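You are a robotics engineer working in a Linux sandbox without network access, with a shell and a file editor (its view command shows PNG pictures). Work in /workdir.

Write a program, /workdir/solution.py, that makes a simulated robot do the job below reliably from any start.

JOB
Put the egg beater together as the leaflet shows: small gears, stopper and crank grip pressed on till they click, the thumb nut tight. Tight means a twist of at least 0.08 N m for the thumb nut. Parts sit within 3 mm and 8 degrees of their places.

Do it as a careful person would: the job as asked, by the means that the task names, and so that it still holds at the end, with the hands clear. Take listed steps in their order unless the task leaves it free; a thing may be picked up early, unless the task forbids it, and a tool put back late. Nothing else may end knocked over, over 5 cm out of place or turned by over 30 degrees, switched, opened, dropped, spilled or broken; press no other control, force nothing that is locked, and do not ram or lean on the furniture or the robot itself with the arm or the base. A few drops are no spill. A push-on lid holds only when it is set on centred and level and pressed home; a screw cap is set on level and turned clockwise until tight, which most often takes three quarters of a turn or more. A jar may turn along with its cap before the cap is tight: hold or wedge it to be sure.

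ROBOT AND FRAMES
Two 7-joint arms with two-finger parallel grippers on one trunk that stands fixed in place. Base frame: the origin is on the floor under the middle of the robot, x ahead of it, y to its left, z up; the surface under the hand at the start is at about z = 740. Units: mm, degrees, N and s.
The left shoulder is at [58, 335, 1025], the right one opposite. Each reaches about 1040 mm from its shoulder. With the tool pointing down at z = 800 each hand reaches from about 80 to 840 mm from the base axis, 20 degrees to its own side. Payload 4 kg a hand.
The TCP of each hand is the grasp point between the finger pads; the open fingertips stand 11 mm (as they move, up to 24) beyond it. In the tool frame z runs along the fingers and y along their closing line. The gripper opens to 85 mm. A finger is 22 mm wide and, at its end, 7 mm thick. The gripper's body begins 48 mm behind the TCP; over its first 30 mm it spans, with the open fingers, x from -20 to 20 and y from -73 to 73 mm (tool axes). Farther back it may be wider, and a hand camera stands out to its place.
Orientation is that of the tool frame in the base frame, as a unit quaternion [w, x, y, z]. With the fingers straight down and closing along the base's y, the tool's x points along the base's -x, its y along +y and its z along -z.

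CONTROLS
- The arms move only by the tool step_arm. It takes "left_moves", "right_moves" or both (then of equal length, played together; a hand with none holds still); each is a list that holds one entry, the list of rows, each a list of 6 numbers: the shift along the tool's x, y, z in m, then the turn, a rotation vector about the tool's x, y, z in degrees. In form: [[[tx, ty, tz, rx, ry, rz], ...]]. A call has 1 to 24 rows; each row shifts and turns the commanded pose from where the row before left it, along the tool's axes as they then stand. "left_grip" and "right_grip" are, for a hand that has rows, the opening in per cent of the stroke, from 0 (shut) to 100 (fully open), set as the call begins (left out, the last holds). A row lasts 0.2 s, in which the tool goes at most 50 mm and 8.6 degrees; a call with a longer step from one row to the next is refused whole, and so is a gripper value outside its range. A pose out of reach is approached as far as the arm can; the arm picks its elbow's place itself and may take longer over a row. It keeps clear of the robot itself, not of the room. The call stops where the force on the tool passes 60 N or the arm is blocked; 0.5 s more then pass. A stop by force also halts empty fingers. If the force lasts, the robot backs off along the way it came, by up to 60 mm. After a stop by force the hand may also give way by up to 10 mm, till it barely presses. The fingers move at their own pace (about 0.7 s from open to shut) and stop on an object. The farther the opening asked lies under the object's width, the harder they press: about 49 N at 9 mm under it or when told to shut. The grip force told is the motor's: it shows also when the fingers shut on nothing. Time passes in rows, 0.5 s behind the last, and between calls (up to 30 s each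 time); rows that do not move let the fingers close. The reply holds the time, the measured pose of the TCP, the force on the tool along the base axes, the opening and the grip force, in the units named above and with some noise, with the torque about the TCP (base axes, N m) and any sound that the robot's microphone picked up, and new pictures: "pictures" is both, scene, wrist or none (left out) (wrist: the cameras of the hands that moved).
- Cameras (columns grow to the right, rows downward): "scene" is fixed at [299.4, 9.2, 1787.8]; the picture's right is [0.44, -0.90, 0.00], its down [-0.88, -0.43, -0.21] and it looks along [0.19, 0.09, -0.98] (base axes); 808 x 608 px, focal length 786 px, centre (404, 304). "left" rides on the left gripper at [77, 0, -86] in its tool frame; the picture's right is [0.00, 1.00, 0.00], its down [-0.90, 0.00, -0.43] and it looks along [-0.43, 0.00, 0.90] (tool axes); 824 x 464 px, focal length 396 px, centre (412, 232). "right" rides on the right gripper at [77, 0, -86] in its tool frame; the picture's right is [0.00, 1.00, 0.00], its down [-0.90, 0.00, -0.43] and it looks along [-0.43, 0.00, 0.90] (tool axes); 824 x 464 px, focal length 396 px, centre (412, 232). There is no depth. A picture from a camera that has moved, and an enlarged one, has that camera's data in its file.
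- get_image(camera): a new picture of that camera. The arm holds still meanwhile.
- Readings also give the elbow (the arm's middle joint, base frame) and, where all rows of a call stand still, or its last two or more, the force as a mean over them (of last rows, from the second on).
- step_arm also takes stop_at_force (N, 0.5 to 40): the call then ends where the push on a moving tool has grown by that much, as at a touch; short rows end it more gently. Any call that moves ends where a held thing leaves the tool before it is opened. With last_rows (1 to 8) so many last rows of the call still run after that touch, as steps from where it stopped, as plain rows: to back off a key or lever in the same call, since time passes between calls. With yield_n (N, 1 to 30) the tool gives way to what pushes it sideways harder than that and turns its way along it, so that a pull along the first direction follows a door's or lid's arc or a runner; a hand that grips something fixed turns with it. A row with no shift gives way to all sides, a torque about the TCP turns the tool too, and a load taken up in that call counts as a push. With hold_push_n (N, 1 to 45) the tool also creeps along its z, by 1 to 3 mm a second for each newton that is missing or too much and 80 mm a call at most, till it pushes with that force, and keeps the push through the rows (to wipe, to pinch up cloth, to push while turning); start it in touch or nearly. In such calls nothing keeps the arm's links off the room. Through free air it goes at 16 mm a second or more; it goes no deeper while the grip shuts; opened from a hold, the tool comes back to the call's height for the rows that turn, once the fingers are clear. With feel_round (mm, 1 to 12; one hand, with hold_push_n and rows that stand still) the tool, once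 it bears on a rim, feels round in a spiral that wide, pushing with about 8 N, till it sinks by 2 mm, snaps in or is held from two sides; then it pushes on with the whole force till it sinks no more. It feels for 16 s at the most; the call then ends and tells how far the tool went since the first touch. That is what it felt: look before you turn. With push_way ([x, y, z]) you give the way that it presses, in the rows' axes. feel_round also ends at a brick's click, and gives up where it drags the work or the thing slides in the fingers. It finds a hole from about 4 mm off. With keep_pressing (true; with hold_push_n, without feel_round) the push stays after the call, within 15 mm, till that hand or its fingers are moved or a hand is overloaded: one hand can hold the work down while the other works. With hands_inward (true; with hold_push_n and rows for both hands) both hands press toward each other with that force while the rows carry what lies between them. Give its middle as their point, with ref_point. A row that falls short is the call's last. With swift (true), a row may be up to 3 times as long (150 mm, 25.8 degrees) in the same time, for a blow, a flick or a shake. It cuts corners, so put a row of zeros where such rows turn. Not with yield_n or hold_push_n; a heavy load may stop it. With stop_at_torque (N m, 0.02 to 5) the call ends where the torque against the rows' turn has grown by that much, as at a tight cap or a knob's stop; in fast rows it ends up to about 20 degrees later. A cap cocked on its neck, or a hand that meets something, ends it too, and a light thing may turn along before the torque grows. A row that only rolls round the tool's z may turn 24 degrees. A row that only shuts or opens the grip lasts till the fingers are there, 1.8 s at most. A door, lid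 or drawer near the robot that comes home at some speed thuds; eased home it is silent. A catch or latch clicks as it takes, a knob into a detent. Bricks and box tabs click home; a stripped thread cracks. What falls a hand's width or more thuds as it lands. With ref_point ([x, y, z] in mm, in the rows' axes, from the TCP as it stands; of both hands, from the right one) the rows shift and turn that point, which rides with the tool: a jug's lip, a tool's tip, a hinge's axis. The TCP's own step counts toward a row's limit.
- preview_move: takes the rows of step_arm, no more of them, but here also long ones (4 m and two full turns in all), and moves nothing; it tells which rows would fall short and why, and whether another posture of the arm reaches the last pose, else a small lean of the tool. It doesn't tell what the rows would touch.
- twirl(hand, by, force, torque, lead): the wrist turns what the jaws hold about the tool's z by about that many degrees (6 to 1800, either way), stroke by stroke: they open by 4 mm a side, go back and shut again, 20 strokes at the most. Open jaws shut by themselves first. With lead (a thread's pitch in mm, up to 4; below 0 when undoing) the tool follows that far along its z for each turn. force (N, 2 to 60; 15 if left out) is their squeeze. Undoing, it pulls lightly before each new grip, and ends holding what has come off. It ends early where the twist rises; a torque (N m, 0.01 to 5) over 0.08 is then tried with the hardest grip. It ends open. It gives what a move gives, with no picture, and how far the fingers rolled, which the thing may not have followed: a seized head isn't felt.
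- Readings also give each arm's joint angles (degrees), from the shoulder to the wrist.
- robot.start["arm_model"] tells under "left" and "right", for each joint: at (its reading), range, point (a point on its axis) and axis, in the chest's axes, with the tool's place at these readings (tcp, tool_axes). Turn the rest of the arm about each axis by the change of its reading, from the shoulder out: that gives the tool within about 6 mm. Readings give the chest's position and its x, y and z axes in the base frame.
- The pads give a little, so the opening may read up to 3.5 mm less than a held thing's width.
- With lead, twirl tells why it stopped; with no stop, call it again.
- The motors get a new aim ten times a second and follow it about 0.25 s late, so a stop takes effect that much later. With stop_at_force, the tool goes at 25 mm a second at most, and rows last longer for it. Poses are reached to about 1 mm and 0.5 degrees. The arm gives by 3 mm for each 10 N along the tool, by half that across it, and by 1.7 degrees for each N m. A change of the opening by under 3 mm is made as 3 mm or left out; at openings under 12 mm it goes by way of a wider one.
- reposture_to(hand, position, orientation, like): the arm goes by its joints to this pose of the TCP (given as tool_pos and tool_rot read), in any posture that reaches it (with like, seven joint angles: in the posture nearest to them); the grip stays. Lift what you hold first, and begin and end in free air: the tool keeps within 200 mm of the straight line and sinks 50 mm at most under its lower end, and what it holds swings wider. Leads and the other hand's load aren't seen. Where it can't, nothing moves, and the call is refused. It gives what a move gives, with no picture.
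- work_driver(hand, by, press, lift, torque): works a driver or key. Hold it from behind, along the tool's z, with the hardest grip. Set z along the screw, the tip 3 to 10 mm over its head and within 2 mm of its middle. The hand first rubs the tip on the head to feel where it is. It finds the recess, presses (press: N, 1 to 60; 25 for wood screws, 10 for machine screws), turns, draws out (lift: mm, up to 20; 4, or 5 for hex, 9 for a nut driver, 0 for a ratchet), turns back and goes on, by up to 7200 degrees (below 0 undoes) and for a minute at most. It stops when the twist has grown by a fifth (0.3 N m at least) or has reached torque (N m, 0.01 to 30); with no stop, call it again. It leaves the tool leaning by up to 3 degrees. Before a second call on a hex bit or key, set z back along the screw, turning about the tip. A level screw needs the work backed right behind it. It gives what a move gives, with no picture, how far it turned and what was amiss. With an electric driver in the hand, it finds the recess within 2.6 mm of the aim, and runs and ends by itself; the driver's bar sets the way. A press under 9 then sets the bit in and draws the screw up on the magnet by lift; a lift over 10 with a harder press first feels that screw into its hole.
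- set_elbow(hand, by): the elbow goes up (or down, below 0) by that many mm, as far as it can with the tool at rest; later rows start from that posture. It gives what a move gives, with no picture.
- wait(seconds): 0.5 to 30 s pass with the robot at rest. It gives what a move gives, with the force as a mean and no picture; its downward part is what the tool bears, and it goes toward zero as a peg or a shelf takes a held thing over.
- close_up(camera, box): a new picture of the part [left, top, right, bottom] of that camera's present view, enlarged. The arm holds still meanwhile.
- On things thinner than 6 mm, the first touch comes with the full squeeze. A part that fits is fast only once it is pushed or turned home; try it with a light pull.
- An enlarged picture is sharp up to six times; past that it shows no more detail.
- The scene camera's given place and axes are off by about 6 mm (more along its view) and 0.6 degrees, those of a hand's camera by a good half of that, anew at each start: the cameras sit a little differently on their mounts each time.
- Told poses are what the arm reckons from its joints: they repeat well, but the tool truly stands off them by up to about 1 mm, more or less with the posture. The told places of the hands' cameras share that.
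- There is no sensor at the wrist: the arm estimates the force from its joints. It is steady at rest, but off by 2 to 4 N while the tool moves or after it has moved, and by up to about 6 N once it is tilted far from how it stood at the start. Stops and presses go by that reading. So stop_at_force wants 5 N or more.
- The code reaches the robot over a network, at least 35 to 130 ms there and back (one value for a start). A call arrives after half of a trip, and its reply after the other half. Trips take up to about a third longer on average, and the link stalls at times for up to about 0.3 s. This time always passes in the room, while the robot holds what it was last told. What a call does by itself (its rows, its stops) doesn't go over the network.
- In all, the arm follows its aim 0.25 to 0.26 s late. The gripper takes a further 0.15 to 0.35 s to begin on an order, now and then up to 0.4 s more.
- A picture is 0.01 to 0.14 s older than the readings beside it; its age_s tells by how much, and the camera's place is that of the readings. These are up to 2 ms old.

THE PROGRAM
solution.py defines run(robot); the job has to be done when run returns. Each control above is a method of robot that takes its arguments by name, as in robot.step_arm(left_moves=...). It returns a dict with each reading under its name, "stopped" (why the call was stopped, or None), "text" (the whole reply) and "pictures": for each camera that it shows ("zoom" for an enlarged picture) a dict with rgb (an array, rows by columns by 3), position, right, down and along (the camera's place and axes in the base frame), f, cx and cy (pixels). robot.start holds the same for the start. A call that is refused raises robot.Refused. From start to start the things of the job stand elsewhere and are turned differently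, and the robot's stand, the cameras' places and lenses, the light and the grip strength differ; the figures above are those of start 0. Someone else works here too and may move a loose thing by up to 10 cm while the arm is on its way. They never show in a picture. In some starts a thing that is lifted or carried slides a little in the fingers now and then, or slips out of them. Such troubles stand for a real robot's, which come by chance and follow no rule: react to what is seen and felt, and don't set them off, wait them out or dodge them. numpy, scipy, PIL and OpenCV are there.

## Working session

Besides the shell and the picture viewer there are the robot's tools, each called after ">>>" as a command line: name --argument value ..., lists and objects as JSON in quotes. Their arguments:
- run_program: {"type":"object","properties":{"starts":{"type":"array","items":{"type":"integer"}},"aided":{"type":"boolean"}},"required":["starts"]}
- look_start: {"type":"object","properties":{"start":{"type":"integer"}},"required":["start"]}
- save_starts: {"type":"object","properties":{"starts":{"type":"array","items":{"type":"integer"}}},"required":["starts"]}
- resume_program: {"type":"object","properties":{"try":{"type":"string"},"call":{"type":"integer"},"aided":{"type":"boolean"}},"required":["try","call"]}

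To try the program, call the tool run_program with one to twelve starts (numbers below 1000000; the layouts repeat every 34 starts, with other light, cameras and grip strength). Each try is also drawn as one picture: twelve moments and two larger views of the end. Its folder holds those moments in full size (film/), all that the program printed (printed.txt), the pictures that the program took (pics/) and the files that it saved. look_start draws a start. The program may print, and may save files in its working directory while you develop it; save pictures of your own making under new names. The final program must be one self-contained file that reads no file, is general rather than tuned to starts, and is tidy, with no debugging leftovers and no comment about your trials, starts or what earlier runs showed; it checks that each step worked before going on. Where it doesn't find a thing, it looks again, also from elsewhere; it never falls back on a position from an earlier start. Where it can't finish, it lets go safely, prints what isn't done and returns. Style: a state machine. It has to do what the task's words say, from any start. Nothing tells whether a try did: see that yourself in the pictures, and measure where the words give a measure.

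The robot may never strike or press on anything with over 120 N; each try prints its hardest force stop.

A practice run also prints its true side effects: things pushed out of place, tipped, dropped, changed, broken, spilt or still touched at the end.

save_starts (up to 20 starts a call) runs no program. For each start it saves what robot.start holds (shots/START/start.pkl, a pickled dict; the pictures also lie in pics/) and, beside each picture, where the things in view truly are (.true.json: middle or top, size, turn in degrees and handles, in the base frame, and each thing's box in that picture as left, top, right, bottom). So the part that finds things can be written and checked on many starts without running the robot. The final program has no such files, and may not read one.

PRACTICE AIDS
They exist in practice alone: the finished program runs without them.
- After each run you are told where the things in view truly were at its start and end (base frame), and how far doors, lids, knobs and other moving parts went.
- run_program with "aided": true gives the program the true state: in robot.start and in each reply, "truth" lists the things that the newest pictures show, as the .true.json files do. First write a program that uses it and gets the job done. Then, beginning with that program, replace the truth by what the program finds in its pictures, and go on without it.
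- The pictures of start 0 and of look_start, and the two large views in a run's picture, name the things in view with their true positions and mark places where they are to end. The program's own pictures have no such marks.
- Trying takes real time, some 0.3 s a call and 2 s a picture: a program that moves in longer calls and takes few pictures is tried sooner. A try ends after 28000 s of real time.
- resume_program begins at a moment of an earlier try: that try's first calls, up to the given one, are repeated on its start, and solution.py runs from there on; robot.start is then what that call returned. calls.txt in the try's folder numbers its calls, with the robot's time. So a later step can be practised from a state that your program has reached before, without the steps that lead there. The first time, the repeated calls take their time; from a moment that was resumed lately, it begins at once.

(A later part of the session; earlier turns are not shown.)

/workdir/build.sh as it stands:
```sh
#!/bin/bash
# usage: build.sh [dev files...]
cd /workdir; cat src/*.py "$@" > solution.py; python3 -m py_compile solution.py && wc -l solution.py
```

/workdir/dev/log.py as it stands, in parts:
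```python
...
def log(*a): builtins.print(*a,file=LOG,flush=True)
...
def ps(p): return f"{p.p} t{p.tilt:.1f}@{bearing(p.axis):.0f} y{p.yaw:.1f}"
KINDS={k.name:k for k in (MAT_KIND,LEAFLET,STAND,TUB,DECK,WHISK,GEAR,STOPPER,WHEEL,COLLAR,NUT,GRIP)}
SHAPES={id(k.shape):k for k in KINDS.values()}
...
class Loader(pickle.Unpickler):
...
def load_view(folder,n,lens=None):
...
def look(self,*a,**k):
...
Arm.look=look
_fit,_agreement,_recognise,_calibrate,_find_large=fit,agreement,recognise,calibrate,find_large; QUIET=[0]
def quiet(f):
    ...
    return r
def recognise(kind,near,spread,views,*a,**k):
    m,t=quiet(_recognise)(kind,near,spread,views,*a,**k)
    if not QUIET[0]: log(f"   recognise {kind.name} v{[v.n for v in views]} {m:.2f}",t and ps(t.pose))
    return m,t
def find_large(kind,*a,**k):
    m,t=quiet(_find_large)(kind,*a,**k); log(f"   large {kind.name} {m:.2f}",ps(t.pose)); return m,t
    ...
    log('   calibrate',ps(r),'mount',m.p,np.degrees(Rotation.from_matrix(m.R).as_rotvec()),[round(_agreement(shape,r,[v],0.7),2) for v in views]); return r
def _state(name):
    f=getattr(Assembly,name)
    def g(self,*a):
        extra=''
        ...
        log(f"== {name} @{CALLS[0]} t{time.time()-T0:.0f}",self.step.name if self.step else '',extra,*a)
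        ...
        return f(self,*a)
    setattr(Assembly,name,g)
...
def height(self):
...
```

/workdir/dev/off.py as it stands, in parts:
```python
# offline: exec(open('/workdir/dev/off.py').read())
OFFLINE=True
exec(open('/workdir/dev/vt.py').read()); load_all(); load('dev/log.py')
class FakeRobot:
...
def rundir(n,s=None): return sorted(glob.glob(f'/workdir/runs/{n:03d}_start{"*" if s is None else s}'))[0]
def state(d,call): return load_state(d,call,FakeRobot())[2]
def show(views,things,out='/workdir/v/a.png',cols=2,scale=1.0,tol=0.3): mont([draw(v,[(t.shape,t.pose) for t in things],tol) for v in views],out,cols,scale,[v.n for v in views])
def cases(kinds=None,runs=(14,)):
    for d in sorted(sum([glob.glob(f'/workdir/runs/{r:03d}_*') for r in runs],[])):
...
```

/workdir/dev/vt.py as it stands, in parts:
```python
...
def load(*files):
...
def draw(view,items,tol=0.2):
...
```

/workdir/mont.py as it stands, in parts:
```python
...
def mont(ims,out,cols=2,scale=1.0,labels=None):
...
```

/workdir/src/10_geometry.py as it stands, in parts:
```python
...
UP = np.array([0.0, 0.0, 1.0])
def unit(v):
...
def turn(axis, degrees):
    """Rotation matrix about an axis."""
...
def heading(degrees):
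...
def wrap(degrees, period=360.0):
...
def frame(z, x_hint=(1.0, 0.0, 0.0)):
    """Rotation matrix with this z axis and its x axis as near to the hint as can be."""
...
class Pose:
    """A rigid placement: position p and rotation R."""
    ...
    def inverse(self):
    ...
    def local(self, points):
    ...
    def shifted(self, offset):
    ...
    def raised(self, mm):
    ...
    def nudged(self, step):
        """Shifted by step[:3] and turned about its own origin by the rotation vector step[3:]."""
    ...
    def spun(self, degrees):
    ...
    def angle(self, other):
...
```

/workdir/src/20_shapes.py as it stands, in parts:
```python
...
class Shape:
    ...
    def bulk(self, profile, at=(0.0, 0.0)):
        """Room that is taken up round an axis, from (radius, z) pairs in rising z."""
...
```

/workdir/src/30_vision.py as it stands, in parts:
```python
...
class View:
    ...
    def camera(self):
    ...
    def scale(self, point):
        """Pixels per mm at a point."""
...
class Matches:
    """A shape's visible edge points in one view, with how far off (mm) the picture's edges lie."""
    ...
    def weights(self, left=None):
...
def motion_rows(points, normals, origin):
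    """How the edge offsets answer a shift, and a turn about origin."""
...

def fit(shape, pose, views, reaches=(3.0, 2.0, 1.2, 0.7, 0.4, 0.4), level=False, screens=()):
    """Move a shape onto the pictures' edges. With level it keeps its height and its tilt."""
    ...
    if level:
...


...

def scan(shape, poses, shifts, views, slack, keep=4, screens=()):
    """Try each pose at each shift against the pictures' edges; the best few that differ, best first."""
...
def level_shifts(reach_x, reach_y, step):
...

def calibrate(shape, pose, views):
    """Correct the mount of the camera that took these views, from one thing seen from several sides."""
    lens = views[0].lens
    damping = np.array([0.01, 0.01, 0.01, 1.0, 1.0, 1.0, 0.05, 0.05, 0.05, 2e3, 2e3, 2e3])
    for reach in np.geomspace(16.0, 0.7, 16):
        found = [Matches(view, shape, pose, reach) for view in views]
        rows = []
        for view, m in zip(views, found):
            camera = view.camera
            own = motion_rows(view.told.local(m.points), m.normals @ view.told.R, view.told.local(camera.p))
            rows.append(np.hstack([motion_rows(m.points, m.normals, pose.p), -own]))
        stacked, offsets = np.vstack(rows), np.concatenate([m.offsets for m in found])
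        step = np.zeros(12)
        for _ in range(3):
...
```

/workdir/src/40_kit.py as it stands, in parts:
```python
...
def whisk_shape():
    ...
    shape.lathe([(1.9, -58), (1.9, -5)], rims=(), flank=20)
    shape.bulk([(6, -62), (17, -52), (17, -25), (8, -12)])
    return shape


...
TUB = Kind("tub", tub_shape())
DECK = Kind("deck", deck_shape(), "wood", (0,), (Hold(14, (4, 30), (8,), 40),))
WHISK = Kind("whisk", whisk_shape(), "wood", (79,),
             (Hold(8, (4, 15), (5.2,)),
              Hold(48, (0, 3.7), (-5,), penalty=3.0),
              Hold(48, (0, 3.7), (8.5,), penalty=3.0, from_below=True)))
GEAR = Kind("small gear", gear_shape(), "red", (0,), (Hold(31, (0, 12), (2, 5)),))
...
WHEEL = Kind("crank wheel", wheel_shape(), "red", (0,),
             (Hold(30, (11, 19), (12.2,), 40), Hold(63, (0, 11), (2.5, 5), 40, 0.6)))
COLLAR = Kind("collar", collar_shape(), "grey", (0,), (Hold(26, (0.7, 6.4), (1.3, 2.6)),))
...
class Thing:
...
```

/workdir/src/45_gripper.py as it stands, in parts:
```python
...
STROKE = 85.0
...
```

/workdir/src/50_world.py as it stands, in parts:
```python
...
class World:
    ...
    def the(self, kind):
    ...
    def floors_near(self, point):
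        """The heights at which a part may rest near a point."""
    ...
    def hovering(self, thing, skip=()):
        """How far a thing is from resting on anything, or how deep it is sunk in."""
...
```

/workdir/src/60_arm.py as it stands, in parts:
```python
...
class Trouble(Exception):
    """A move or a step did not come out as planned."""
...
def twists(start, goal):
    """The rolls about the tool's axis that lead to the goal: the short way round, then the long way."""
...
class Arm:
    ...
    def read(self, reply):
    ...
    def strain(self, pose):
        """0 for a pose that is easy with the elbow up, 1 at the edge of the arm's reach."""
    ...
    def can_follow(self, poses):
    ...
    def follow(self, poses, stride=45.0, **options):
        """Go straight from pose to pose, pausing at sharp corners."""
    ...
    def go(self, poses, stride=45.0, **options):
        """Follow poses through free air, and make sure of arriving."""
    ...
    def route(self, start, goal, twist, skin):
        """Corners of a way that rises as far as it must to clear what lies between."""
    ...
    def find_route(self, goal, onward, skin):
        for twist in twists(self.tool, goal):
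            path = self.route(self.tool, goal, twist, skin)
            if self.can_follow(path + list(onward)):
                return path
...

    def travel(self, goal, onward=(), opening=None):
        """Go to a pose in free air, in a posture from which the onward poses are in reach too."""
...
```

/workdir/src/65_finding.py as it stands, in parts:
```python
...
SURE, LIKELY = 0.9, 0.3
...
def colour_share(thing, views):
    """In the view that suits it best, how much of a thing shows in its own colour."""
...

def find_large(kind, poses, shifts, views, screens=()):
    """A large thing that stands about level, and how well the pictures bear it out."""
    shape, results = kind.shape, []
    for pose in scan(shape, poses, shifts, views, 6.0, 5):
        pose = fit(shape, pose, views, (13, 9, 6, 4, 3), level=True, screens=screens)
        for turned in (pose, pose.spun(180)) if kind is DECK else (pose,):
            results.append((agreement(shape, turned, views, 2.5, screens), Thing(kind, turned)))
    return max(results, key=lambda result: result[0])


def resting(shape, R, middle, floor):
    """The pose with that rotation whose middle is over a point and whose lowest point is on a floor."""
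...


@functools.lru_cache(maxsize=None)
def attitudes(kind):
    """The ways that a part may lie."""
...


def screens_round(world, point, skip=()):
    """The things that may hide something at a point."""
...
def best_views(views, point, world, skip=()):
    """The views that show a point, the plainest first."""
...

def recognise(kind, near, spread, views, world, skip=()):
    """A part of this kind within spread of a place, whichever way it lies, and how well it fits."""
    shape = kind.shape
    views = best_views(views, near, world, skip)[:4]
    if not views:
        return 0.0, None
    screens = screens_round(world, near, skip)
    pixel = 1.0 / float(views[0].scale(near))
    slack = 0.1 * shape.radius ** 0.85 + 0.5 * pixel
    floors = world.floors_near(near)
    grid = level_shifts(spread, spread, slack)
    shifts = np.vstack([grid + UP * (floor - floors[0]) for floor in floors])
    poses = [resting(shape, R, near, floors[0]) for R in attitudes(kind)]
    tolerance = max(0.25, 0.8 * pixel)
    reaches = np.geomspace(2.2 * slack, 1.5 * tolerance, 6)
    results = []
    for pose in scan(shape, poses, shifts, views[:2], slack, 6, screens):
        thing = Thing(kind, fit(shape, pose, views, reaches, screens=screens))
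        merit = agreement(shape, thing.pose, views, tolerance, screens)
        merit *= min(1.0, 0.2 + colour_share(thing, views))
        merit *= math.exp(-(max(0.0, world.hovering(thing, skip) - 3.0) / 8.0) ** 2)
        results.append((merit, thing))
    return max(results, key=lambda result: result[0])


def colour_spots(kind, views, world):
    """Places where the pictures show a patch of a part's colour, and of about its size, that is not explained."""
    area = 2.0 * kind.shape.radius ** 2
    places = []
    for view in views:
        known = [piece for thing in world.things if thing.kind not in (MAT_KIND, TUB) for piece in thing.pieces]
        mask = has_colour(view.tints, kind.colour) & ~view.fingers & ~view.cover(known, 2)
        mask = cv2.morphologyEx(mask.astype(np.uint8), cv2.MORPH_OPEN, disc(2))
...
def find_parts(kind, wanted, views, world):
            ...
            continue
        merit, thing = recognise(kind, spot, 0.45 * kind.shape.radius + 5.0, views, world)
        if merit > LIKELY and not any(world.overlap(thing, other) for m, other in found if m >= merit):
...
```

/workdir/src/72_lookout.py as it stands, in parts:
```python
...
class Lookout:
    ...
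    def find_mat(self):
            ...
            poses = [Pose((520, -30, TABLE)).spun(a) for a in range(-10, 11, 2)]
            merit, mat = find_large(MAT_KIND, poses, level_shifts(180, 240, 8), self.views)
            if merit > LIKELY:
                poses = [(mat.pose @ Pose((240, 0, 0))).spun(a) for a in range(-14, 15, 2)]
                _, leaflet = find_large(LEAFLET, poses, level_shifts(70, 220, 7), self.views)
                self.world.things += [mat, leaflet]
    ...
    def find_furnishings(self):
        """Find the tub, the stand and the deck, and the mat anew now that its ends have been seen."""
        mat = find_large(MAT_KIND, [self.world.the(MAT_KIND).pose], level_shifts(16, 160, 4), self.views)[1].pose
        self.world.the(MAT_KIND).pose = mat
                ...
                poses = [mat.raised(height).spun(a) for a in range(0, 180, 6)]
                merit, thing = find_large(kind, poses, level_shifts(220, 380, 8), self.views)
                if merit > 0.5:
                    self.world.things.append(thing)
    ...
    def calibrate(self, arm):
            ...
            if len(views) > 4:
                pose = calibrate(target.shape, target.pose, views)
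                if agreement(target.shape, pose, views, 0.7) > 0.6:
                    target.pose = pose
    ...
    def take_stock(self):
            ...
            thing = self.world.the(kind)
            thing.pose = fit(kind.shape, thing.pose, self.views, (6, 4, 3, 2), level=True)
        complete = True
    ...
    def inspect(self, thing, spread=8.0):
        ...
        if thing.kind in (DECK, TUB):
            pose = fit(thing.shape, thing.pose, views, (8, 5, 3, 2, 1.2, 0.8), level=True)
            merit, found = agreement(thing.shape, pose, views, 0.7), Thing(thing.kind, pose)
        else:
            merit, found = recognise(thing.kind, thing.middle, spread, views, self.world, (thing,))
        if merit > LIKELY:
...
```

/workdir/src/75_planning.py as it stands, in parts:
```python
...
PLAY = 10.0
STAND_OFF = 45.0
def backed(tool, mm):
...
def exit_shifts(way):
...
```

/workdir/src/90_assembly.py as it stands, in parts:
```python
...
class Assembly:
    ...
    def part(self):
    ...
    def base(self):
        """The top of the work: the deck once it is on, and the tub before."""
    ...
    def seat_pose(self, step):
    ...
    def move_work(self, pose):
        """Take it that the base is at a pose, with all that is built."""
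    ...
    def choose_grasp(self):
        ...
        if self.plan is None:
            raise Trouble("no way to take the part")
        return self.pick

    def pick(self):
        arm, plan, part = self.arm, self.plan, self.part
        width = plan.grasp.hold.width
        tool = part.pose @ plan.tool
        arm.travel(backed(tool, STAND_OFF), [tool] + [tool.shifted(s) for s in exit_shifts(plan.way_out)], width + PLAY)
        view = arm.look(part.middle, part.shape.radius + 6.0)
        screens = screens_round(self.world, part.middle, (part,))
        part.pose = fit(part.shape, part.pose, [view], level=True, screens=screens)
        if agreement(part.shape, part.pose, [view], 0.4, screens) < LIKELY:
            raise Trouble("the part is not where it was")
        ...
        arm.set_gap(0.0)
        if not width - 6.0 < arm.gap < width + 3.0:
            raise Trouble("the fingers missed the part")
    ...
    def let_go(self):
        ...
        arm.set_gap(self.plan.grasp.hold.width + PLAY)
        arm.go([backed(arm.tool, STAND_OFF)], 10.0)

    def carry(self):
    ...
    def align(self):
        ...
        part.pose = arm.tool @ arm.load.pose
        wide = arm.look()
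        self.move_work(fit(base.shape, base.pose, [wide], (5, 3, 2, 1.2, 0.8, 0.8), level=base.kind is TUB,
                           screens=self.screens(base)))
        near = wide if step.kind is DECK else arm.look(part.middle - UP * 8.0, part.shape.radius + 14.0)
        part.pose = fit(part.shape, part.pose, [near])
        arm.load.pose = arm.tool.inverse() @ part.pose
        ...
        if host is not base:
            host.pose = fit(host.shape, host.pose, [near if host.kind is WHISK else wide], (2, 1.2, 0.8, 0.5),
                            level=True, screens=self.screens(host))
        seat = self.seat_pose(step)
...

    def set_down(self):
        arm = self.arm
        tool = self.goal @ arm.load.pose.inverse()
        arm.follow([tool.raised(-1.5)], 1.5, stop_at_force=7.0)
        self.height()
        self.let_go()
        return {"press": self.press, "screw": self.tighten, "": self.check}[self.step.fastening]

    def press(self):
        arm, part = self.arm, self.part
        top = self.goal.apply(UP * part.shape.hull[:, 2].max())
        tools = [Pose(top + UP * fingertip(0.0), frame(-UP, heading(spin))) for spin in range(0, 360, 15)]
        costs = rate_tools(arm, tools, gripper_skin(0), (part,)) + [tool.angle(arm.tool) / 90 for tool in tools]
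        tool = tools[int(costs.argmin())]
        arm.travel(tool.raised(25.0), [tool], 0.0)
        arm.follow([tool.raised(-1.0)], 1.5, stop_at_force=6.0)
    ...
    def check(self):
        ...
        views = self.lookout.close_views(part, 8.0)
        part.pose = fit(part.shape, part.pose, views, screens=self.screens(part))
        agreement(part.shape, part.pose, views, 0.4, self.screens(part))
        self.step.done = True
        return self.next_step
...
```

```bash
cd /workdir && python3 - <<'E'
p='src/30_vision.py'; s=open(p).read()
i=s.index('def fit(shape'); j=s.index('def scan(')
s=s[:i]+'''def solve_edges(found, rows, stiffness, pull=0.0):
    """The step that best takes out the edge offsets, heeding stray ones less and less."""
    stacked, offsets = np.vstack(rows), np.concatenate([m.offsets for m in found])
    step = np.zeros(len(stiffness))
    for _ in range(3):
        w = np.concatenate([m.weights(m.offsets - r @ step) for m, r in zip(found, rows)])
        step = np.linalg.solve((stacked.T * w) @ stacked + stiffness, (stacked.T * w) @ offsets - pull)
    return step


FREE = np.eye(6)
LEVEL = FREE[:, [0, 1, 5]]


def across(view, pose):
    """The motions that one picture tells well: shifts across the line of sight, level ones by choice, and spin."""
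    shifts = unit(frame(pose.p - view.camera.p)[:, :2].T * (1.0, 1.0, 0.1))
    return np.column_stack([(*shifts[0], 0, 0, 0), (*shifts[1], 0, 0, 0), (0, 0, 0, *pose.axis)])


def fit(shape, pose, views, reach, freedom=FREE, screens=(), tolerance=0.25):
    """Move a shape onto the edges within reach of it; its pose, and the share of its edges that are borne out.

    Each view may sway a little from the others, as the arm stands off its told pose.
    """
    tolerance = max([tolerance] + [0.8 / float(view.scale(pose.p)) for view in views[:1]])
    count, own = len(views), freedom.shape[1]
    sway = np.zeros((count, 3))
    for reach in np.geomspace(max(reach, 1.5 * tolerance), 1.5 * tolerance, 7):
        found = [Matches(view, shape, pose.shifted(off), reach, screens) for view, off in zip(views, sway)]
        if sum(len(m.points) for m in found) < 12:
            return pose, 0.0
        rows = [np.hstack([motion_rows(m.points, m.normals, pose.p) @ freedom, np.kron(pick, m.normals)])
                for m, pick in zip(found, np.eye(count))]
        spring = 25.0 * reach ** 2 if count > 1 else 1e6
        stiffness = np.diag(np.concatenate([(0.02, 0.02, 0.02, 5, 5, 5) @ freedom ** 2, np.full(3 * count, spring)]))
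        step = solve_edges(found, rows, stiffness, np.concatenate([np.zeros(own), spring * sway.ravel()]))
        pose, sway = pose.nudged(freedom @ step[:own]), sway + step[own:].reshape(count, 3)
    hits = np.concatenate([Matches(view, shape, pose.shifted(off), 3 * tolerance, screens).hits(tolerance)
                           for view, off in zip(views, sway)])
    return pose, float(hits.sum()) / max(len(hits), 30)


def fit_closely(shape, pose, views, reach, freedom=FREE, screens=(), tries=10):
    """Fit again from poses round the best so far, as a fit may settle on a neighbouring edge."""
    chance = np.random.default_rng(0)
    spread = 0.45 * reach * np.repeat([1.0, 1.3 / shape.radius], 3)
    best, vain = fit(shape, pose, views, reach, freedom, screens), 0
    while vain < tries and best[1] < 0.9:
        start = best[0].nudged(spread * (freedom @ chance.normal(size=freedom.shape[1])))
        found = fit(shape, start, views, 0.7 * reach, freedom, screens)
        vain = 0 if found[1] > best[1] + 0.02 else vain + 1
        best = max(best, found, key=lambda result: result[1])
    return best


'''+s[j:]
i=s.index('def calibrate(')
s=s[:i]+'''def calibrate(shape, pose, views):
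    """Correct the mount of the camera that took these views of one thing, which stands level at a known height."""
    lens = views[0].lens
    stiffness = np.diag([0.01, 0.01, 1.0, 0.05, 0.05, 0.05, 2e3, 2e3, 2e3])
    for reach in np.geomspace(16.0, 0.7, 16):
        found = [Matches(view, shape, pose, reach) for view in views]
        rows = [np.hstack([motion_rows(m.points, m.normals, pose.p) @ LEVEL,
                           -motion_rows(view.told.local(m.points), m.normals @ view.told.R, lens.mount.p)])
                for view, m in zip(views, found)]
        step = solve_edges(found, rows, stiffness)
        pose, lens.mount = pose.nudged(LEVEL @ step[:3]), lens.mount.nudged(step[3:])
    return fit(shape, pose, views, 2.0, LEVEL)
'''
open(p,'w').write(s)

p='src/65_finding.py'; s=open(p).read()
i=s.index('def find_large('); j=s.index('def resting(')
s=s[:i]+'''def find_large(kind, poses, shifts, views, screens=()):
    """A large thing that stands level, and how well the pictures bear it out."""
    results = []
    for pose in scan(kind.shape, poses, shifts, views, 6.0, 5):
        for turned in (pose, pose.spun(180)) if kind is DECK else (pose,):
            results.append(fit(kind.shape, turned, views, 13.0, LEVEL, screens, tolerance=2.5))
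    pose, merit = max(results, key=lambda result: result[1])
    return Thing(kind, pose), merit


'''+s[j:]
i=s.index('def recognise('); j=s.index('def colour_spots(')
s=s[:i]+'''def recognise(kind, near, spread, views, world, skip=()):
    """A part of this kind within spread of a place, whichever way it lies, and how well it fits."""
    shape = kind.shape
    views = best_views(views, near, world, skip)[:4]
    if not views:
        return None, 0.0
    screens = screens_round(world, near, skip)
    slack = 0.1 * shape.radius ** 0.85 + 0.5 / float(views[0].scale(near))
    floors = world.floors_near(near)
    grid = level_shifts(spread, spread, slack)
    shifts = np.vstack([grid + UP * (floor - floors[0]) for floor in floors])

    def rated(pose, merit):
        thing = Thing(kind, pose)
        merit *= min(1.0, 0.2 + colour_share(thing, views))
        return thing, merit * math.exp(-(max(0.0, world.hovering(thing, skip) - 3.0) / 8.0) ** 2)

    def candidates(tilts, keep):
        poses = [resting(shape, R, near, floors[0]) for R in attitudes(kind, tilts)]
        return scan(shape, poses, shifts, views[:2], slack, keep, screens)

    usual = [rated(*fit(shape, pose, views, 2.2 * slack, LEVEL, screens)) for pose in candidates(kind.rests, 4)]
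    others = [rated(*fit(shape, pose, views, 2.2 * slack, FREE, screens)) for pose in candidates(None, 6)]
    usual, other = (max(results, key=lambda result: result[1]) for results in (usual, others))
    results = [rated(*fit_closely(shape, thing.pose, views, 2.0 * slack, FREE, screens)) for thing, _ in (usual, other)]
    thing, merit = max(results, key=lambda result: result[1])
    if thing.pose.tilt < 4.0 and 0 in kind.rests:
        thing.pose = fit(shape, Pose(thing.pose.p, frame(UP, thing.pose.R[:, 0])), views, 1.0, UPRIGHT, screens)[0]
    return thing, merit


'''+s[j:]
i=s.index('def attitudes('); j=s.index('def screens_round(')
s=s[:i]+'''def attitudes(kind, tilts=None):
    """The ways that a part may lie: at some tilts, or at any."""
    period = kind.shape.spin_period
    spins = np.arange(0.0, period, 6.0 if tilts else 10.0) if period else (0.0,)
    steepest = {WHEEL: 20, GEAR: 90, COLLAR: 90}.get(kind, 180)
    step = 8.0 if tilts else 15.0 if kind is WHISK else 18.0
    result = []
    for tilt in tilts or np.arange(0.0, steepest + 1, step):
        count = max(1, round(360 * math.sin(math.radians(tilt)) / step))
        result += [turn(heading(360 * k / count), tilt) @ turn(UP, spin) for k in range(count) for spin in spins]
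    return result


'''+s[j:]
s=s.replace("        merit, thing = recognise(kind, spot","        thing, merit = recognise(kind, spot")
open(p,'w').write(s)
p='src/30_vision.py'; s=open(p).read()
s=s.replace("LEVEL = FREE[:, [0, 1, 5]]\n","UPRIGHT = FREE[:, [0, 1, 2, 5]]\nLEVEL = FREE[:, [0, 1, 5]]\n")
open(p,'w').write(s)
p='src/40_kit.py'; s=open(p).read()
s=s.replace("shape.bulk([(6, -62), (17, -52), (17, -25), (8, -12)])","shape.bulk([(6, -62), (13, -54), (13, -22), (6, -10)])")
open(p,'w').write(s)

p='dev/log.py'; s=open(p).read()
i=s.index('_fit,_agreement'); j=s.index('def _state(')
s=s[:i]+'''QUIET=[1 if 'OFFLINE' in globals() else 0]
def spy_on(name,text):
    f=globals()[name]
    def g(*a,**k):
        QUIET[0]+=1
        try: r=f(*a,**k)
        finally: QUIET[0]-=1
        if not QUIET[0]: log('   '+name,text(r,*a,**k))
        return r
    globals()[name]=g
def vs(views): return 'v'+','.join(str(v.n) for v in views[:4])
for _n in('fit','fit_closely'): spy_on(_n,lambda r,shape,pose,views,reach,freedom=FREE,*a,**k: f"{SHAPES[id(shape)].name} {vs(views)} f{freedom.shape[1]} {ps(r[0])} d{r[0].p-pose.p} a{r[0].angle(pose):.1f} ok {r[1]:.2f}")
spy_on('recognise',lambda r,kind,near,spread,views,*a,**k: f"{kind.name} {vs(views)} {r[1]:.2f} {r[0] and ps(r[0].pose)}")
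spy_on('find_large',lambda r,kind,*a,**k: f"{kind.name} {r[1]:.2f} {ps(r[0].pose)}")
spy_on('find_parts',lambda r,kind,*a,**k: f"{kind.name} {[ps(t.pose) for t in r]}")
spy_on('calibrate',lambda r,shape,pose,views: f"{ps(r[0])} {r[1]:.2f} mount {views[0].lens.mount.p} {np.degrees(Rotation.from_matrix(views[0].lens.mount.R).as_rotvec())}")
'''+s[j:]
open(p,'w').write(s)
p='dev/vt.py'; s=open(p).read()
s+='''
def agreement(shape,pose,views,tol=.25,screens=()):
    h=np.concatenate([Matches(v,shape,pose,3*tol,screens).hits(tol) for v in views]); return h.sum()/max(len(h),30)
'''
open(p,'w').write(s)
p='dev/off.py'; s=open(p).read()
i=s.index('def cases(')
s=s[:i]+'''import re
def stock(d):
    l=Loader(open(d+'/stock.pkl','rb')); l.robot=FakeRobot(); l.folder=d; job=l.load()[2]
    for m in list(re.finditer(r'fit (deck|whisk stand) v\\[(.*?)\\] L',open(d+'/log.txt').read())):
        th=job.world.the(KINDS[m[1]]); V=[load_view(d,n) for n in eval(m[2])]; lens=job.arms[V[0].side=='right'].lens
        for v in V: v.lens=lens
        th.pose=calibrate(th.shape,Pose((*th.pose.p[:2],759 if th.kind is DECK else 748)).spun(th.pose.yaw),V)[0]
    return job
def cases(kinds=None,runs=(14,)):
    for d in sorted(sum([glob.glob(f'/workdir/runs/{r:03d}_*') for r in runs],[])):
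        if not os.path.exists(d+'/parts.pkl'): continue
        job=stock(d)
        for name,t,ns in pickle.load(open(d+'/parts.pkl','rb')):
            if kinds is None or KINDS[name] in kinds:
                V=[load_view(d,n) for n in ns]
                for v in V: v.lens=job.arms[v.side=='right'].lens
                yield d,job,KINDS[name],t,V
'''
open(p,'w').write(s)
E
cat > /tmp/r1.py <<'E'
exec(open('/workdir/dev/off.py').read())
rng=np.random.default_rng(0); ims=[];lab=[]; out={}
ks=[KINDS[a] for a in sys.argv[2:]]
for d,job,kind,t,V in cases(ks):
    t0=time.time(); th,m=recognise(kind,np.array(t['centre'])+rng.normal(size=3)*1.5,8.0,V,job.world)
    if th is None: print(d[-7:],kind.name,'NONE',t['centre']); continue
    e=th.middle-t['centre']; dt=abs(th.pose.tilt-t['tilt'])
    out.setdefault(kind.name,[]).append((m,np.hypot(*e[:2]),e[2],dt,time.time()-t0))
    if m<.7 or dt>3 or np.linalg.norm(e)>3:
        print(d[-7:],kind.name,f"{m:.2f} err",e,f"tilt {th.pose.tilt:.0f}/{t['tilt']}",flush=True)
        ims+=[draw(v,[(kind.shape,th.pose)],.25) for v in V]; lab+=[f'{d[-7:]} {m:.2f}']*len(V)
for k,a in out.items(): a=np.array(a); print(k,len(a),'mean',a.mean(0),'min',a.min(0),'max',a.max(0))
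if ims: mont(ims[:16],sys.argv[1],4,0.5,lab)
E
python3 /tmp/r1.py v/a.png whisk 'crank wheel' > /tmp/o1 2>&1 & python3 /tmp/r1.py v/b.png 'small gear' stopper collar 'thumb nut' 'crank grip' > /tmp/o2 2>&1; wait; tail -n 22 /tmp/o1 /tmp/o2
```

```text
==> /tmp/o1 <==
start16 whisk NONE [829.0, -327.0, 776.0]
whisk 15 mean [0.83 1.19 0.35 0.37 1.9 ] min [ 0.77  0.12 -0.55  0.    1.38] max [0.91 1.77 1.17 0.64 2.58]
crank wheel 8 mean [0.87 1.27 0.46 0.04 3.67] min [0.86 0.64 0.17 0.   3.23] max [0.88 1.81 0.87 0.35 4.37]

==> /tmp/o2 <==
thumb nut 8 mean [0.85 1.05 0.19 0.04 0.98] min [ 0.78  0.41 -0.08  0.    0.76] max [0.91 1.98 0.78 0.3  1.14]
collar 8 mean [0.79 1.02 0.72 0.   1.11] min [ 0.75  0.71 -1.05  0.    0.85] max [0.85 1.55 2.56 0.   1.69]
crank grip 8 mean [0.95 0.99 0.12 0.3  0.7 ] min [ 0.91  0.38 -0.47  0.12  0.56] max [0.98 1.66 0.69 0.46 0.94]
small gear 16 mean [0.97 1.1  0.48 0.   0.98] min [ 0.95  0.09 -0.42  0.    0.65] max [0.99 1.86 1.64 0.06 1.37]
stopper 8 mean [ 0.91  1.13 -0.6   0.16  1.08] min [ 0.79  0.64 -1.36  0.    0.6 ] max [ 0.99  1.76 -0.08  0.49  1.89]
```

```bash
cd /workdir && python3 - <<'E'
p='src/72_lookout.py'; s=open(p).read()
s=s.replace("merit, mat = find_large","mat, merit = find_large").replace("_, leaflet = find_large","leaflet, _ = find_large").replace("self.views)[1].pose","self.views)[0].pose").replace("merit, thing = find_large","thing, merit = find_large").replace("if merit > 0.5:","if merit > LIKELY:")
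s=s.replace("""                pose = calibrate(target.shape, target.pose, views)
                if agreement(target.shape, pose, views, 0.7) > 0.6:""","""                pose, merit = calibrate(target.shape, target.pose, views)
                if merit > 0.7:""")
s=s.replace("thing.pose = fit(kind.shape, thing.pose, self.views, (6, 4, 3, 2), level=True)","thing.pose, _ = fit(kind.shape, thing.pose, self.views, 10.0, LEVEL)")
s=s.replace("""            pose = fit(thing.shape, thing.pose, views, (8, 5, 3, 2, 1.2, 0.8), level=True)
            merit, found = agreement(thing.shape, pose, views, 0.7), Thing(thing.kind, pose)
        else:
            merit, found =""","""            pose, merit = fit_closely(thing.shape, thing.pose, views, spread, LEVEL)
            found = Thing(thing.kind, pose)
        else:
            found, merit =""")
open(p,'w').write(s)
p='src/90_assembly.py'; s=open(p).read()
s=s.replace("""        part.pose = fit(part.shape, part.pose, [view], level=True, screens=screens)
        if agreement(part.shape, part.pose, [view], 0.4, screens) < LIKELY:""","""        part.pose, merit = fit_closely(part.shape, part.pose, [view], 3.0, across(view, part.pose), screens, 4)
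        if merit < LIKELY:""")
s=s.replace("""        self.move_work(fit(base.shape, base.pose, [wide], (5, 3, 2, 1.2, 0.8, 0.8), level=base.kind is TUB,
                           screens=self.screens(base)))""","""        freedom = LEVEL if base.kind is TUB else UPRIGHT
        self.move_work(fit_closely(base.shape, base.pose, [wide], 5.0, freedom, self.screens(base), 4)[0])""")
s=s.replace("part.pose = fit(part.shape, part.pose, [near])","part.pose, _ = fit_closely(part.shape, part.pose, [near], 2.0)")
s=s.replace("""            host.pose = fit(host.shape, host.pose, [near if host.kind is WHISK else wide], (2, 1.2, 0.8, 0.5),
                            level=True, screens=self.screens(host))""","""            host.pose, _ = fit_closely(host.shape, host.pose, [near if host.kind is WHISK else wide], 2.0, LEVEL,
                                       self.screens(host), 4)""")
s=s.replace("""        part.pose = fit(part.shape, part.pose, views, screens=self.screens(part))
        agreement(part.shape, part.pose, views, 0.4, self.screens(part))
""","""        part.pose, _ = fit_closely(part.shape, part.pose, views, 2.0, UPRIGHT, self.screens(part))
""")
open(p,'w').write(s)
E
./build.sh dev/log.py
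```

```text
2004 solution.py
```

>>> run_program --starts '[3,8]' --aided true

```text
start 3: the program ran to its end; ended at 325 s after 197 calls; force stops 0; side effects: none; picture: runs/015_start3/film.png
truly, at the start (base frame, mm): beater tub middle [540.0, -92.0, 788.0], turned -90.0 degrees; gear deck middle [615.0, 192.0, 774.0], turned -81.0 degrees; whisk head middle [475.0, -259.0, 767.0], turned 80.0 degrees; whisk head middle [354.0, -224.0, 767.0], turned -174.0 degrees; crank wheel middle [469.0, 234.0, 764.0], turned 16.0 degrees; steel collar middle [372.0, 82.0, 751.0], turned 147.0 degrees; small gear middle [636.0, -53.0, 754.0], turned -49.0 degrees; small gear middle [494.0, -387.0, 754.0], turned 97.0 degrees; thumb nut middle [351.0, -145.0, 756.0], turned 98.0 degrees; crank grip middle [508.0, 36.0, 758.0], turned 74.0 degrees; filler stopper middle [636.0, -118.0, 757.0], turned -156.0 degrees; whisk stand middle [608.0, -328.0, 782.0], turned -90.0 degrees; egg beater board middle [510.0, -92.0, 744.0], turned -90.0 degrees; red napkin middle [556.0, -572.0, 756.0], its own corners [[517.0, -600.0, 741.0], [461.0, -535.0, 741.0], [537.0, -476.0, 750.0], [666.0, -662.0, 741.0]], 27% lying open; egg beater leaflet middle [811.0, -31.0, 873.0], turned -90.0 degrees
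truly, at the end (base frame, mm): beater tub middle [540.0, -92.0, 788.0], turned -90.0 degrees; gear deck middle [543.0, -92.0, 852.0], turned 88.0 degrees; whisk head middle [545.0, -145.0, 816.0], turned -143.0 degrees; whisk head middle [546.0, -47.0, 813.0], turned -127.0 degrees; crank wheel middle [469.0, 234.0, 764.0], turned 16.0 degrees; steel collar middle [372.0, 82.0, 751.0], turned 147.0 degrees; small gear middle [544.0, -47.0, 847.0], turned -106.0 degrees; small gear middle [494.0, -387.0, 754.0], turned 97.0 degrees; thumb nut middle [352.0, -145.0, 756.0], turned 98.0 degrees; crank grip middle [508.0, 36.0, 758.0], turned 74.0 degrees; filler stopper middle [636.0, -118.0, 757.0], turned -156.0 degrees; egg beater board middle [510.0, -92.0, 744.0], turned -90.0 degrees; egg beater leaflet middle [811.0, -31.0, 873.0], turned -90.0 degrees; whisk stand middle [608.0, -328.0, 782.0], turned -90.0 degrees; egg carrier middle [575.0, 575.0, 770.0], turned -90.0 degrees; egg carrier middle [575.0, 765.0, 770.0], turned -90.0 degrees
93, in g
    return f(self,*a)
  File "solution.py", line 1891, in press
    arm.go([arm.tool.raised(30.0)], 10.0)
    ~~~~~~^^^^^^^^^^^^^^^^^^^^^^^^^^^^^^^
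  File "solution.py", line 1072, in go
    raise OutOfReach(f"the {self.side} arm fell short")
<run_path>.OutOfReach: the right arm fell short

start 8: the program ran to its end; ended at 322 s after 191 calls; force stops 0; side effects: none; picture: runs/015_start8/film.png
truly, at the start (base frame, mm): beater tub middle [606.0, 165.0, 788.0], turned 164.0 degrees; gear deck middle [601.0, 375.0, 774.0], turned 8.0 degrees; whisk head middle [428.0, -55.0, 767.0], turned 43.0 degrees; whisk head middle [465.0, -179.0, 767.0], turned 66.0 degrees; crank wheel middle [392.0, 311.0, 764.0], turned -18.0 degrees; steel collar middle [473.0, 167.0, 751.0], turned -115.0 degrees; small gear middle [352.0, -228.0, 754.0], turned -36.0 degrees; small gear middle [624.0, 35.0, 754.0], turned -126.0 degrees; thumb nut middle [665.0, -16.0, 756.0], turned -85.0 degrees; crank grip middle [575.0, -69.0, 758.0], turned 175.0 degrees; filler stopper middle [541.0, -128.0, 757.0], turned 81.0 degrees; egg beater board middle [509.0, 48.0, 744.0], turned -90.0 degrees; whisk stand middle [609.0, -187.0, 782.0], turned -90.0 degrees
truly, at the end (base frame, mm): beater tub middle [606.0, 165.0, 788.0], turned 164.0 degrees; gear deck middle [608.0, 159.0, 853.0], turned 160.0 degrees; whisk head middle [564.0, 166.0, 816.0], turned -159.0 degrees; whisk head middle [649.0, 140.0, 816.0], turned -154.0 degrees; crank wheel middle [392.0, 311.0, 764.0], turned -18.0 degrees; steel collar middle [473.0, 167.0, 751.0], turned -115.0 degrees; small gear middle [352.0, -228.0, 754.0], turned -36.0 degrees; small gear middle [624.0, 35.0, 754.0], turned -126.0 degrees; thumb nut middle [665.0, -16.0, 756.0], turned -85.0 degrees; crank grip middle [575.0, -69.0, 758.0], turned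 175.0 degrees; filler stopper middle [541.0, -128.0, 757.0], turned 81.0 degrees; red napkin middle [556.0, -522.0, 756.0], its own corners [[517.0, -550.0, 741.0], [461.0, -485.0, 741.0], [537.0, -426.0, 750.0], [666.0, -612.0, 741.0]], 27% lying open; egg bread half middle [380.0, -715.0, 748.0], turned -86.0 degrees; egg bread half middle [468.0, -715.0, 748.0], turned -93.0 degrees; egg carrier middle [575.0, 625.0, 770.0], turned -90.0 degrees; egg bread half middle [556.0, -715.0, 748.0], turned -88.0 degrees
ts(plan.way_out)], width + PLAY)
    ~~~~~~~~~~^^^^^^^^^^^^^^^^^^^^^^^^^^^^^^^^^^^^^^^^^^^^^^^^^^^^^^^^^^^^^^^^^^^^^^^^^^^^^^^^^^^^^^^^^^^^^^^^^^^^^^
  File "solution.py", line 1118, in travel
    raise OutOfReach(f"the {self.side} arm finds no way")
<run_path>.OutOfReach: the left arm finds no way
```

```bash
cd /workdir && cat > lg.sh <<'E'
#!/bin/bash
# lg.sh run start [from-pattern] [n lines]
f=$(ls -d /workdir/runs/$(printf %03d $1)_start$2)/log.txt
sed -n "/${3:-next_step}/,\$p" $f | sed -E 's/\[ +/[/g; s/ +/ /g; s/ M\[[^]]*\]//; s/step_arm //; s/fit_closely/fc/; s/ t0.0@-?[0-9]+//' | grep -v '^== \(next_step\|choose_grasp\|carry\|set_down\)' | head -${4:-100} | cut -c1-${5:-260}
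E
chmod +x lg.sh; ./lg.sh 15 3 '== pick' 80
```

```text
== pick @86 t194 deck on the tub left cost 0.3 lean 0 w14 relay False way [0. 0. 1.] tool-tilt 0
 #87 preview short
 #89 l {'left_grip': 28.2} -> [593.8 197.7 880.1] F[1.6 1.7 -0.5] gap 24.7 g0.1 
 #90 l {'left_grip': 28.2} -> [616.3 192.6 836.4] F[0.5 0.3 1.4] gap 24.7 g0.0 
 fc deck v25 f3 [615.01 192.65 758.99] y-81.2 d[-0.02 0.27 -0.01] a0.0 ok 0.92
 #93 l {'stop_at_f': 10.0} -> [614.7 192.5 791.7] F[1.5 0. 1.1] gap 24.7 g0.0 
 #94 l {'left_grip': 0.0} -> [614.8 192.4 791.7] F[1.2 0.3 1.3] gap 13.9 g42.6 
 #96 preview short
== align @99 t210 deck on the tub 
 fc tub v26 f3 [542.4 -92.93 748. ] y88.7 d[2.03 -0.6 0. ] a1.1 ok 0.05
 fc deck v26 f6 [540.97 -91.3 849.46] t0.2@-89 y89.7 d[0.76 0.67 -0.13] a0.4 ok 0.93
 #102 l {'stop_at_f': 7.0} -> [541.9 -93.2 871.2] F[0.5 0.3 3.5] gap 13.9 g42.7 stopped in row 8 (left hand): the force on the tool changed by as much as was asked; the commanded pose now lies on the row's line, as far along as the tool got stopped in row 8 (l
 height 5.36
 #103 l {'left_grip': 28.2} -> [542. -93.1 871.1] F[0.4 -0.3 1.8] gap 24.0 g0.1 
== check @104 t217 deck on the tub 
 fc deck v27,28 f4 [543.73 -93.46 836.27] y88.4 d[1.34 -0.53 3.27] a0.2 ok 0.64
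== locate @112 t224 first whisk in its hole 
 recognise whisk v29,30 0.82 [356.6 -201.86 771.64] t79.6@86 y-3.0
== pick @118 t233 first whisk in its hole right cost 2.7 lean 30 w8 relay False way [0. 0. 1.] tool-tilt 50
 #120 r {'right_gri': 21.2} -> [357.5 -137. 812.1] F[2.2 -0.7 1.7] gap 17.5 g0.0 
 fc whisk v31 f3 [356.58 -201.48 771.46] t79.6@86 y-3.0 d[-0.01 0.38 -0.18] a0.0 ok 0.97
 #123 r {'stop_at_f': 10.0} -> [358.1 -171.8 782.6] F[2.1 -0.9 2.4] gap 17.5 g0.0 
 #124 r {'right_gri': 0.0} -> [358.1 -171.8 782.7] F[2.4 -1.1 2.5] gap 7.9 g43.0 
== align @127 t245 first whisk in its hole 
 fc deck v32 f4 [544.66 -93.35 835.73] y89.1 d[0.93 0.11 -0.54] a0.6 ok 0.91
 fc whisk v33 f6 [545.38 -50.07 906.55] t0.4@-22 y17.9 d[0.47 -0.88 -0.9 ] a4.3 ok 0.91
 #131 r {'stop_at_f': 7.0} -> [544.1 -53.1 896.6] F[-1.1 0.9 0.3] gap 7.9 g42.9 
 #132 r {'stop_at_f': 7.0} -> [544.8 -52.7 869. ] F[-2.9 -2.9 3.6] gap 7.9 g42.8 
 height 1.15
 #133 r {'right_gri': 21.2} -> [544.7 -52.9 867.8] F[-1.2 -3.5 1.7] gap 17.5 g0.1 
== check @134 t257 first whisk in its hole 
 fc whisk v34,35 f4 [545.54 -48.24 836.28] y19.6 d[0.16 1.11 0.55] a1.8 ok 0.73
== locate @140 t261 second whisk in its hole 
 recognise whisk v36,37 0.89 [497.84 -267.85 771.5 ] t79.6@-20 y43.0
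== pick @146 t267 second whisk in its hole right cost 3.4 lean -50 w8 relay False way [0. 0. 1.] tool-tilt 30
 #148 r {'right_gri': 21.2} -> [542. -289.1 826.6] F[0.1 -1. 0.4] gap 18.0 g0.0 
 fc whisk v38 f3 [497.89 -267.87 771.5 ] t79.6@-20 y45.9 d[0.04 -0.02 -0. ] a2.6 ok 0.87
 #151 r {'stop_at_f': 10.0} -> [521.8 -278.5 787.4] F[0. -0.8 1.9] gap 18.0 g0.0 
 #152 r {'right_gri': 0.0} -> [521.9 -278.7 787.6] F[0. -1. 2.2] gap 7.9 g43.0 
 #154 preview short
== align @157 t282 second whisk in its hole 
 fc deck v39 f4 [544.04 -97.57 839.2 ] y88.6 d[-0.62 -4.23 3.47] a0.4 ok 0.48
 fc whisk v40 f6 [545.37 -139.02 904.61] t0.6@119 y105.4 d[1.04 -1.59 -0.82] a1.4 ok 0.78
 #161 r {'stop_at_f': 7.0} -> [541.6 -151.1 899.7] F[0.8 -2.7 -1.3] gap 7.9 g42.6 
 #162 r {'stop_at_f': 7.0} -> [542. -151.9 871.4] F[-1.2 -2.7 3.1] gap 7.9 g42.9 
 height 2.67
 #163 r {'right_gri': 21.2} -> [541.8 -152. 870. ] F[0. 0.1 -0.5] gap 18.5 g0.0 
== check @164 t296 second whisk in its hole 
 fc whisk v41,42 f4 [543.02 -139.33 837.54] y106.1 d[0.04 2.23 -1.66] a0.8 ok 0.39
== locate @170 t301 first small gear pressed on 
 recognise small gear v43,44 0.96 [637.1 -53.5 748.25] y10.9
== pick @177 t309 first small gear pressed on right cost 0.2 lean 0 w31 relay False way [0. 0. 1.] tool-tilt 0
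 #179 r {'right_gri': 48.2} -> [637.1 -53.5 821.3] F[1.9 -2. 1.2] gap 41.3 g0.1 
 fc small gear v45 f3 [637.08 -53.38 748.25] y10.9 d[-0.02 0.13 0. ] a0.0 ok 0.99
 #182 r {'stop_at_f': 10.0} -> [636.6 -52.3 777.1] F[0.6 -3.1 1.4] gap 41.3 g0.0 
 #183 r {'right_gri': 0.0} -> [636.7 -52.3 777.3] F[0.7 -3.1 1.4] gap 25.9 g42.6 
== align @186 t320 first small gear pressed on 
 fc deck v46 f4 [543.63 -93.35 839.81] y88.2 d[-0.41 4.22 0.61] a0.4 ok 0.62
 fc small gear v47 f6 [545.89 -51.53 865.35] t0.2@-32 y-46.4 d[0.55 0.79 -0.4 ] a0.2 ok 0.97
 fc whisk v47 f3 [545.71 -47.43 840.36] y19.9 d[0.53 0.83 0. ] a1.1 ok 0.56
 #190 r {'stop_at_f': 7.0} -> [544.5 -47.8 871.7] F[1.1 -0.7 -1. ] gap 25.9 g42.8 
 height -2.11
 #191 r {'right_gri': 48.2} -> [544.5 -47.8 871.7] F[1. -0.8 -0.9] gap 40.8 g0.0 
== press @192 t328 first small gear pressed on 
 #194 r {'right_gri': 0.0} -> [546.2 -46.9 905.6] F[-0.4 -0.9 1.4] gap 0.0 g25.6 
 #195 r {'stop_at_f': 6.0} -> [545.7 -47.4 881.2] F[0.8 -0.1 0.7] gap 0.0 g26.0 
 #196 r {'hold_push': 45.0} -> [547.5 -46.4 876.7] F[-6.4 -6.8 43.7] gap 0.0 g33.4 heard: snap
Traceback (most recent call last):
 File "solution.py", line 2002, in run
 try: Assembly(Spy(robot)).run()
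 ~~~~~~~~~~~~~~~~~~~~~~~~^^
 File "solution.py", line 1731, in run
 state = state()
 File "solution.py", line 1993, in g
 return f(self,*a)
 File "solution.py", line 1891, in press
 arm.go([arm.tool.raised(30.0)], 10.0)
 ~~~~~~^^^^^^^^^^^^^^^^^^^^^^^^^^^^^^^
 File "solution.py", line 1072, in go
 raise OutOfReach(f"the {self.side} arm fell short")
```

```bash
cd /workdir
python3 - <<'E'
p='src/90_assembly.py'; s=open(p).read()
s=s.replace("""            raise Trouble("no way to take the part")
        return self.pick
""","""            raise Trouble("no way to take the part")
        return self.sight_tub if step.kind is DECK else self.pick

    def sight_tub(self):
        \"\"\"Measure the tub with the arm that will bring the deck, which then hides it.\"\"\"
        arm, tub = self.arm, self.base
        arm.travel((self.seat_pose(self.step).spun(wrap(self.plan.goal.yaw - tub.pose.yaw)) @ self.plan.tool).raised(50.0),
                   opening=STROKE)
        tub.pose, _ = fit_closely(tub.shape, tub.pose, [arm.look()], 5.0, LEVEL)
        return self.pick
""")
s=s.replace("""        wide = arm.look()
        freedom = LEVEL if base.kind is TUB else UPRIGHT
        self.move_work(fit_closely(base.shape, base.pose, [wide], 5.0, freedom, self.screens(base), 4)[0])
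""","""        wide = arm.look()
        if base.kind is DECK:
            self.move_work(fit_closely(base.shape, base.pose, [wide], 5.0, UPRIGHT, self.screens(base), 4)[0])
""")
i=s.index("    def set_down(self):"); j=s.index("    def press(self):")
s=s[:i]+'''    def set_down(self):
        arm = self.arm
        tool = self.goal @ arm.load.pose.inverse()
        stopped = self.height() > 20.0 and arm.follow([tool.raised(12.0)], 3.0, stop_at_force=7.0)["stopped"]
        if not stopped:
            arm.follow([tool.raised(-2.5)], 1.2, stop_at_force=7.0)
        if self.height() > self.step.entry - 2.0:
            arm.step([[0.0] * 6], hold_push_n=12.0, feel_round=5.0, push_way=list(arm.tool.R.T @ -UP))
            self.height()
        if self.step.fastening == "screw":
            return self.tighten
        self.let_go()
        return self.press if self.step.fastening else self.check

'''+s[j:]
s=s.replace("""        arm.go([arm.tool.raised(30.0)], 10.0)
        return self.check

    def tighten(self):
""","""        arm.follow([arm.tool.raised(40.0)], 10.0)
        return self.check

    def tighten(self):
        arm = self.arm
        arm.read(self.robot.twirl(hand=arm.side, by=720, force=20, torque=0.12, lead=1.25))
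        self.height()
        self.let_go()
""")
s=s.replace("        arm.go([backed(arm.tool, STAND_OFF)], 10.0)\n","        arm.follow([backed(arm.tool, STAND_OFF)], 10.0)\n")
s=s.replace("if not width - 6.0 < arm.gap","if not width - 7.0 < arm.gap")
open(p,'w').write(s)
E
./build.sh dev/log.py; ./lg.sh 15 8 'locate.*first small' 14; python3 - <<'E'
exec(open('/workdir/dev/off.py').read())
d=rundir(15,8); import glob
c=int(sorted(glob.glob(d+'/s0*.pkl'))[-1][-8:-4]); job=state(d,c); p=job.plan; t=job.part.pose@p.tool; print(ps(t),t.axis,p.arm.strain(t),p.arm.strain(backed(t,45)),[p.arm.strain(t.shifted(s)) for s in exit_shifts(p.way_out)])
E
```

```text
2022 solution.py
== locate @175 t320 first small gear pressed on 
 recognise small gear v43,44 0.97 [351.61 -228.62 747.96] y-5.3
== pick @184 t331 first small gear pressed on left cost 0.1 lean 0 w31 relay False way [0. 0. 1.] tool-tilt 0
 #187 preview_move REFUSED the rows must be a list of 1 to 24 entries
 #188 preview_move REFUSED the rows must be a list of 1 to 24 entries
 #190 preview_move REFUSED the rows must be a list of 1 to 24 entries
 #191 preview_move REFUSED the rows must be a list of 1 to 24 entries
Traceback (most recent call last):
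 File "solution.py", line 2002, in run
 try: Assembly(Spy(robot)).run()
 ~~~~~~~~~~~~~~~~~~~~~~~~^^
 File "solution.py", line 1731, in run
 state = state()
 File "solution.py", line 1993, in g
[ 342.96 -222.49  777.26] t130.0@-35 y144.7 [ 0.62 -0.44 -0.64] 1.0982239202965507 1.3654554769196618 [1.1068283882331178, 1.117354959331364, 1.132137426195987, 1.1425937279028409, 1.1380222620655776, 1.1113158971153012, np.float64(1.0842558133026825)]
```

```bash
cd /workdir && python3 - <<'E'
p='src/90_assembly.py'; s=open(p).read()
s=s.replace("[tool] + [tool.shifted(s) for s in exit_shifts(plan.way_out)], width + PLAY)","[tool, tool.shifted(plan.way_out * STAND_OFF)], width + PLAY)")
open(p,'w').write(s)
p='src/60_arm.py'; s=open(p).read()
s=s.replace("""        for twist in twists(self.tool, goal):
            path = self.route(self.tool, goal, twist, skin)
            if self.can_follow(path + list(onward)):""","""        spare_roll = [goal.spun(12.0), goal.spun(-12.0)] if onward else []
        for twist in twists(self.tool, goal):
            path = self.route(self.tool, goal, twist, skin)
            if self.can_follow(path + spare_roll + list(onward)):""")
open(p,'w').write(s)
E
./build.sh dev/log.py
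```

```text
2023 solution.py
```

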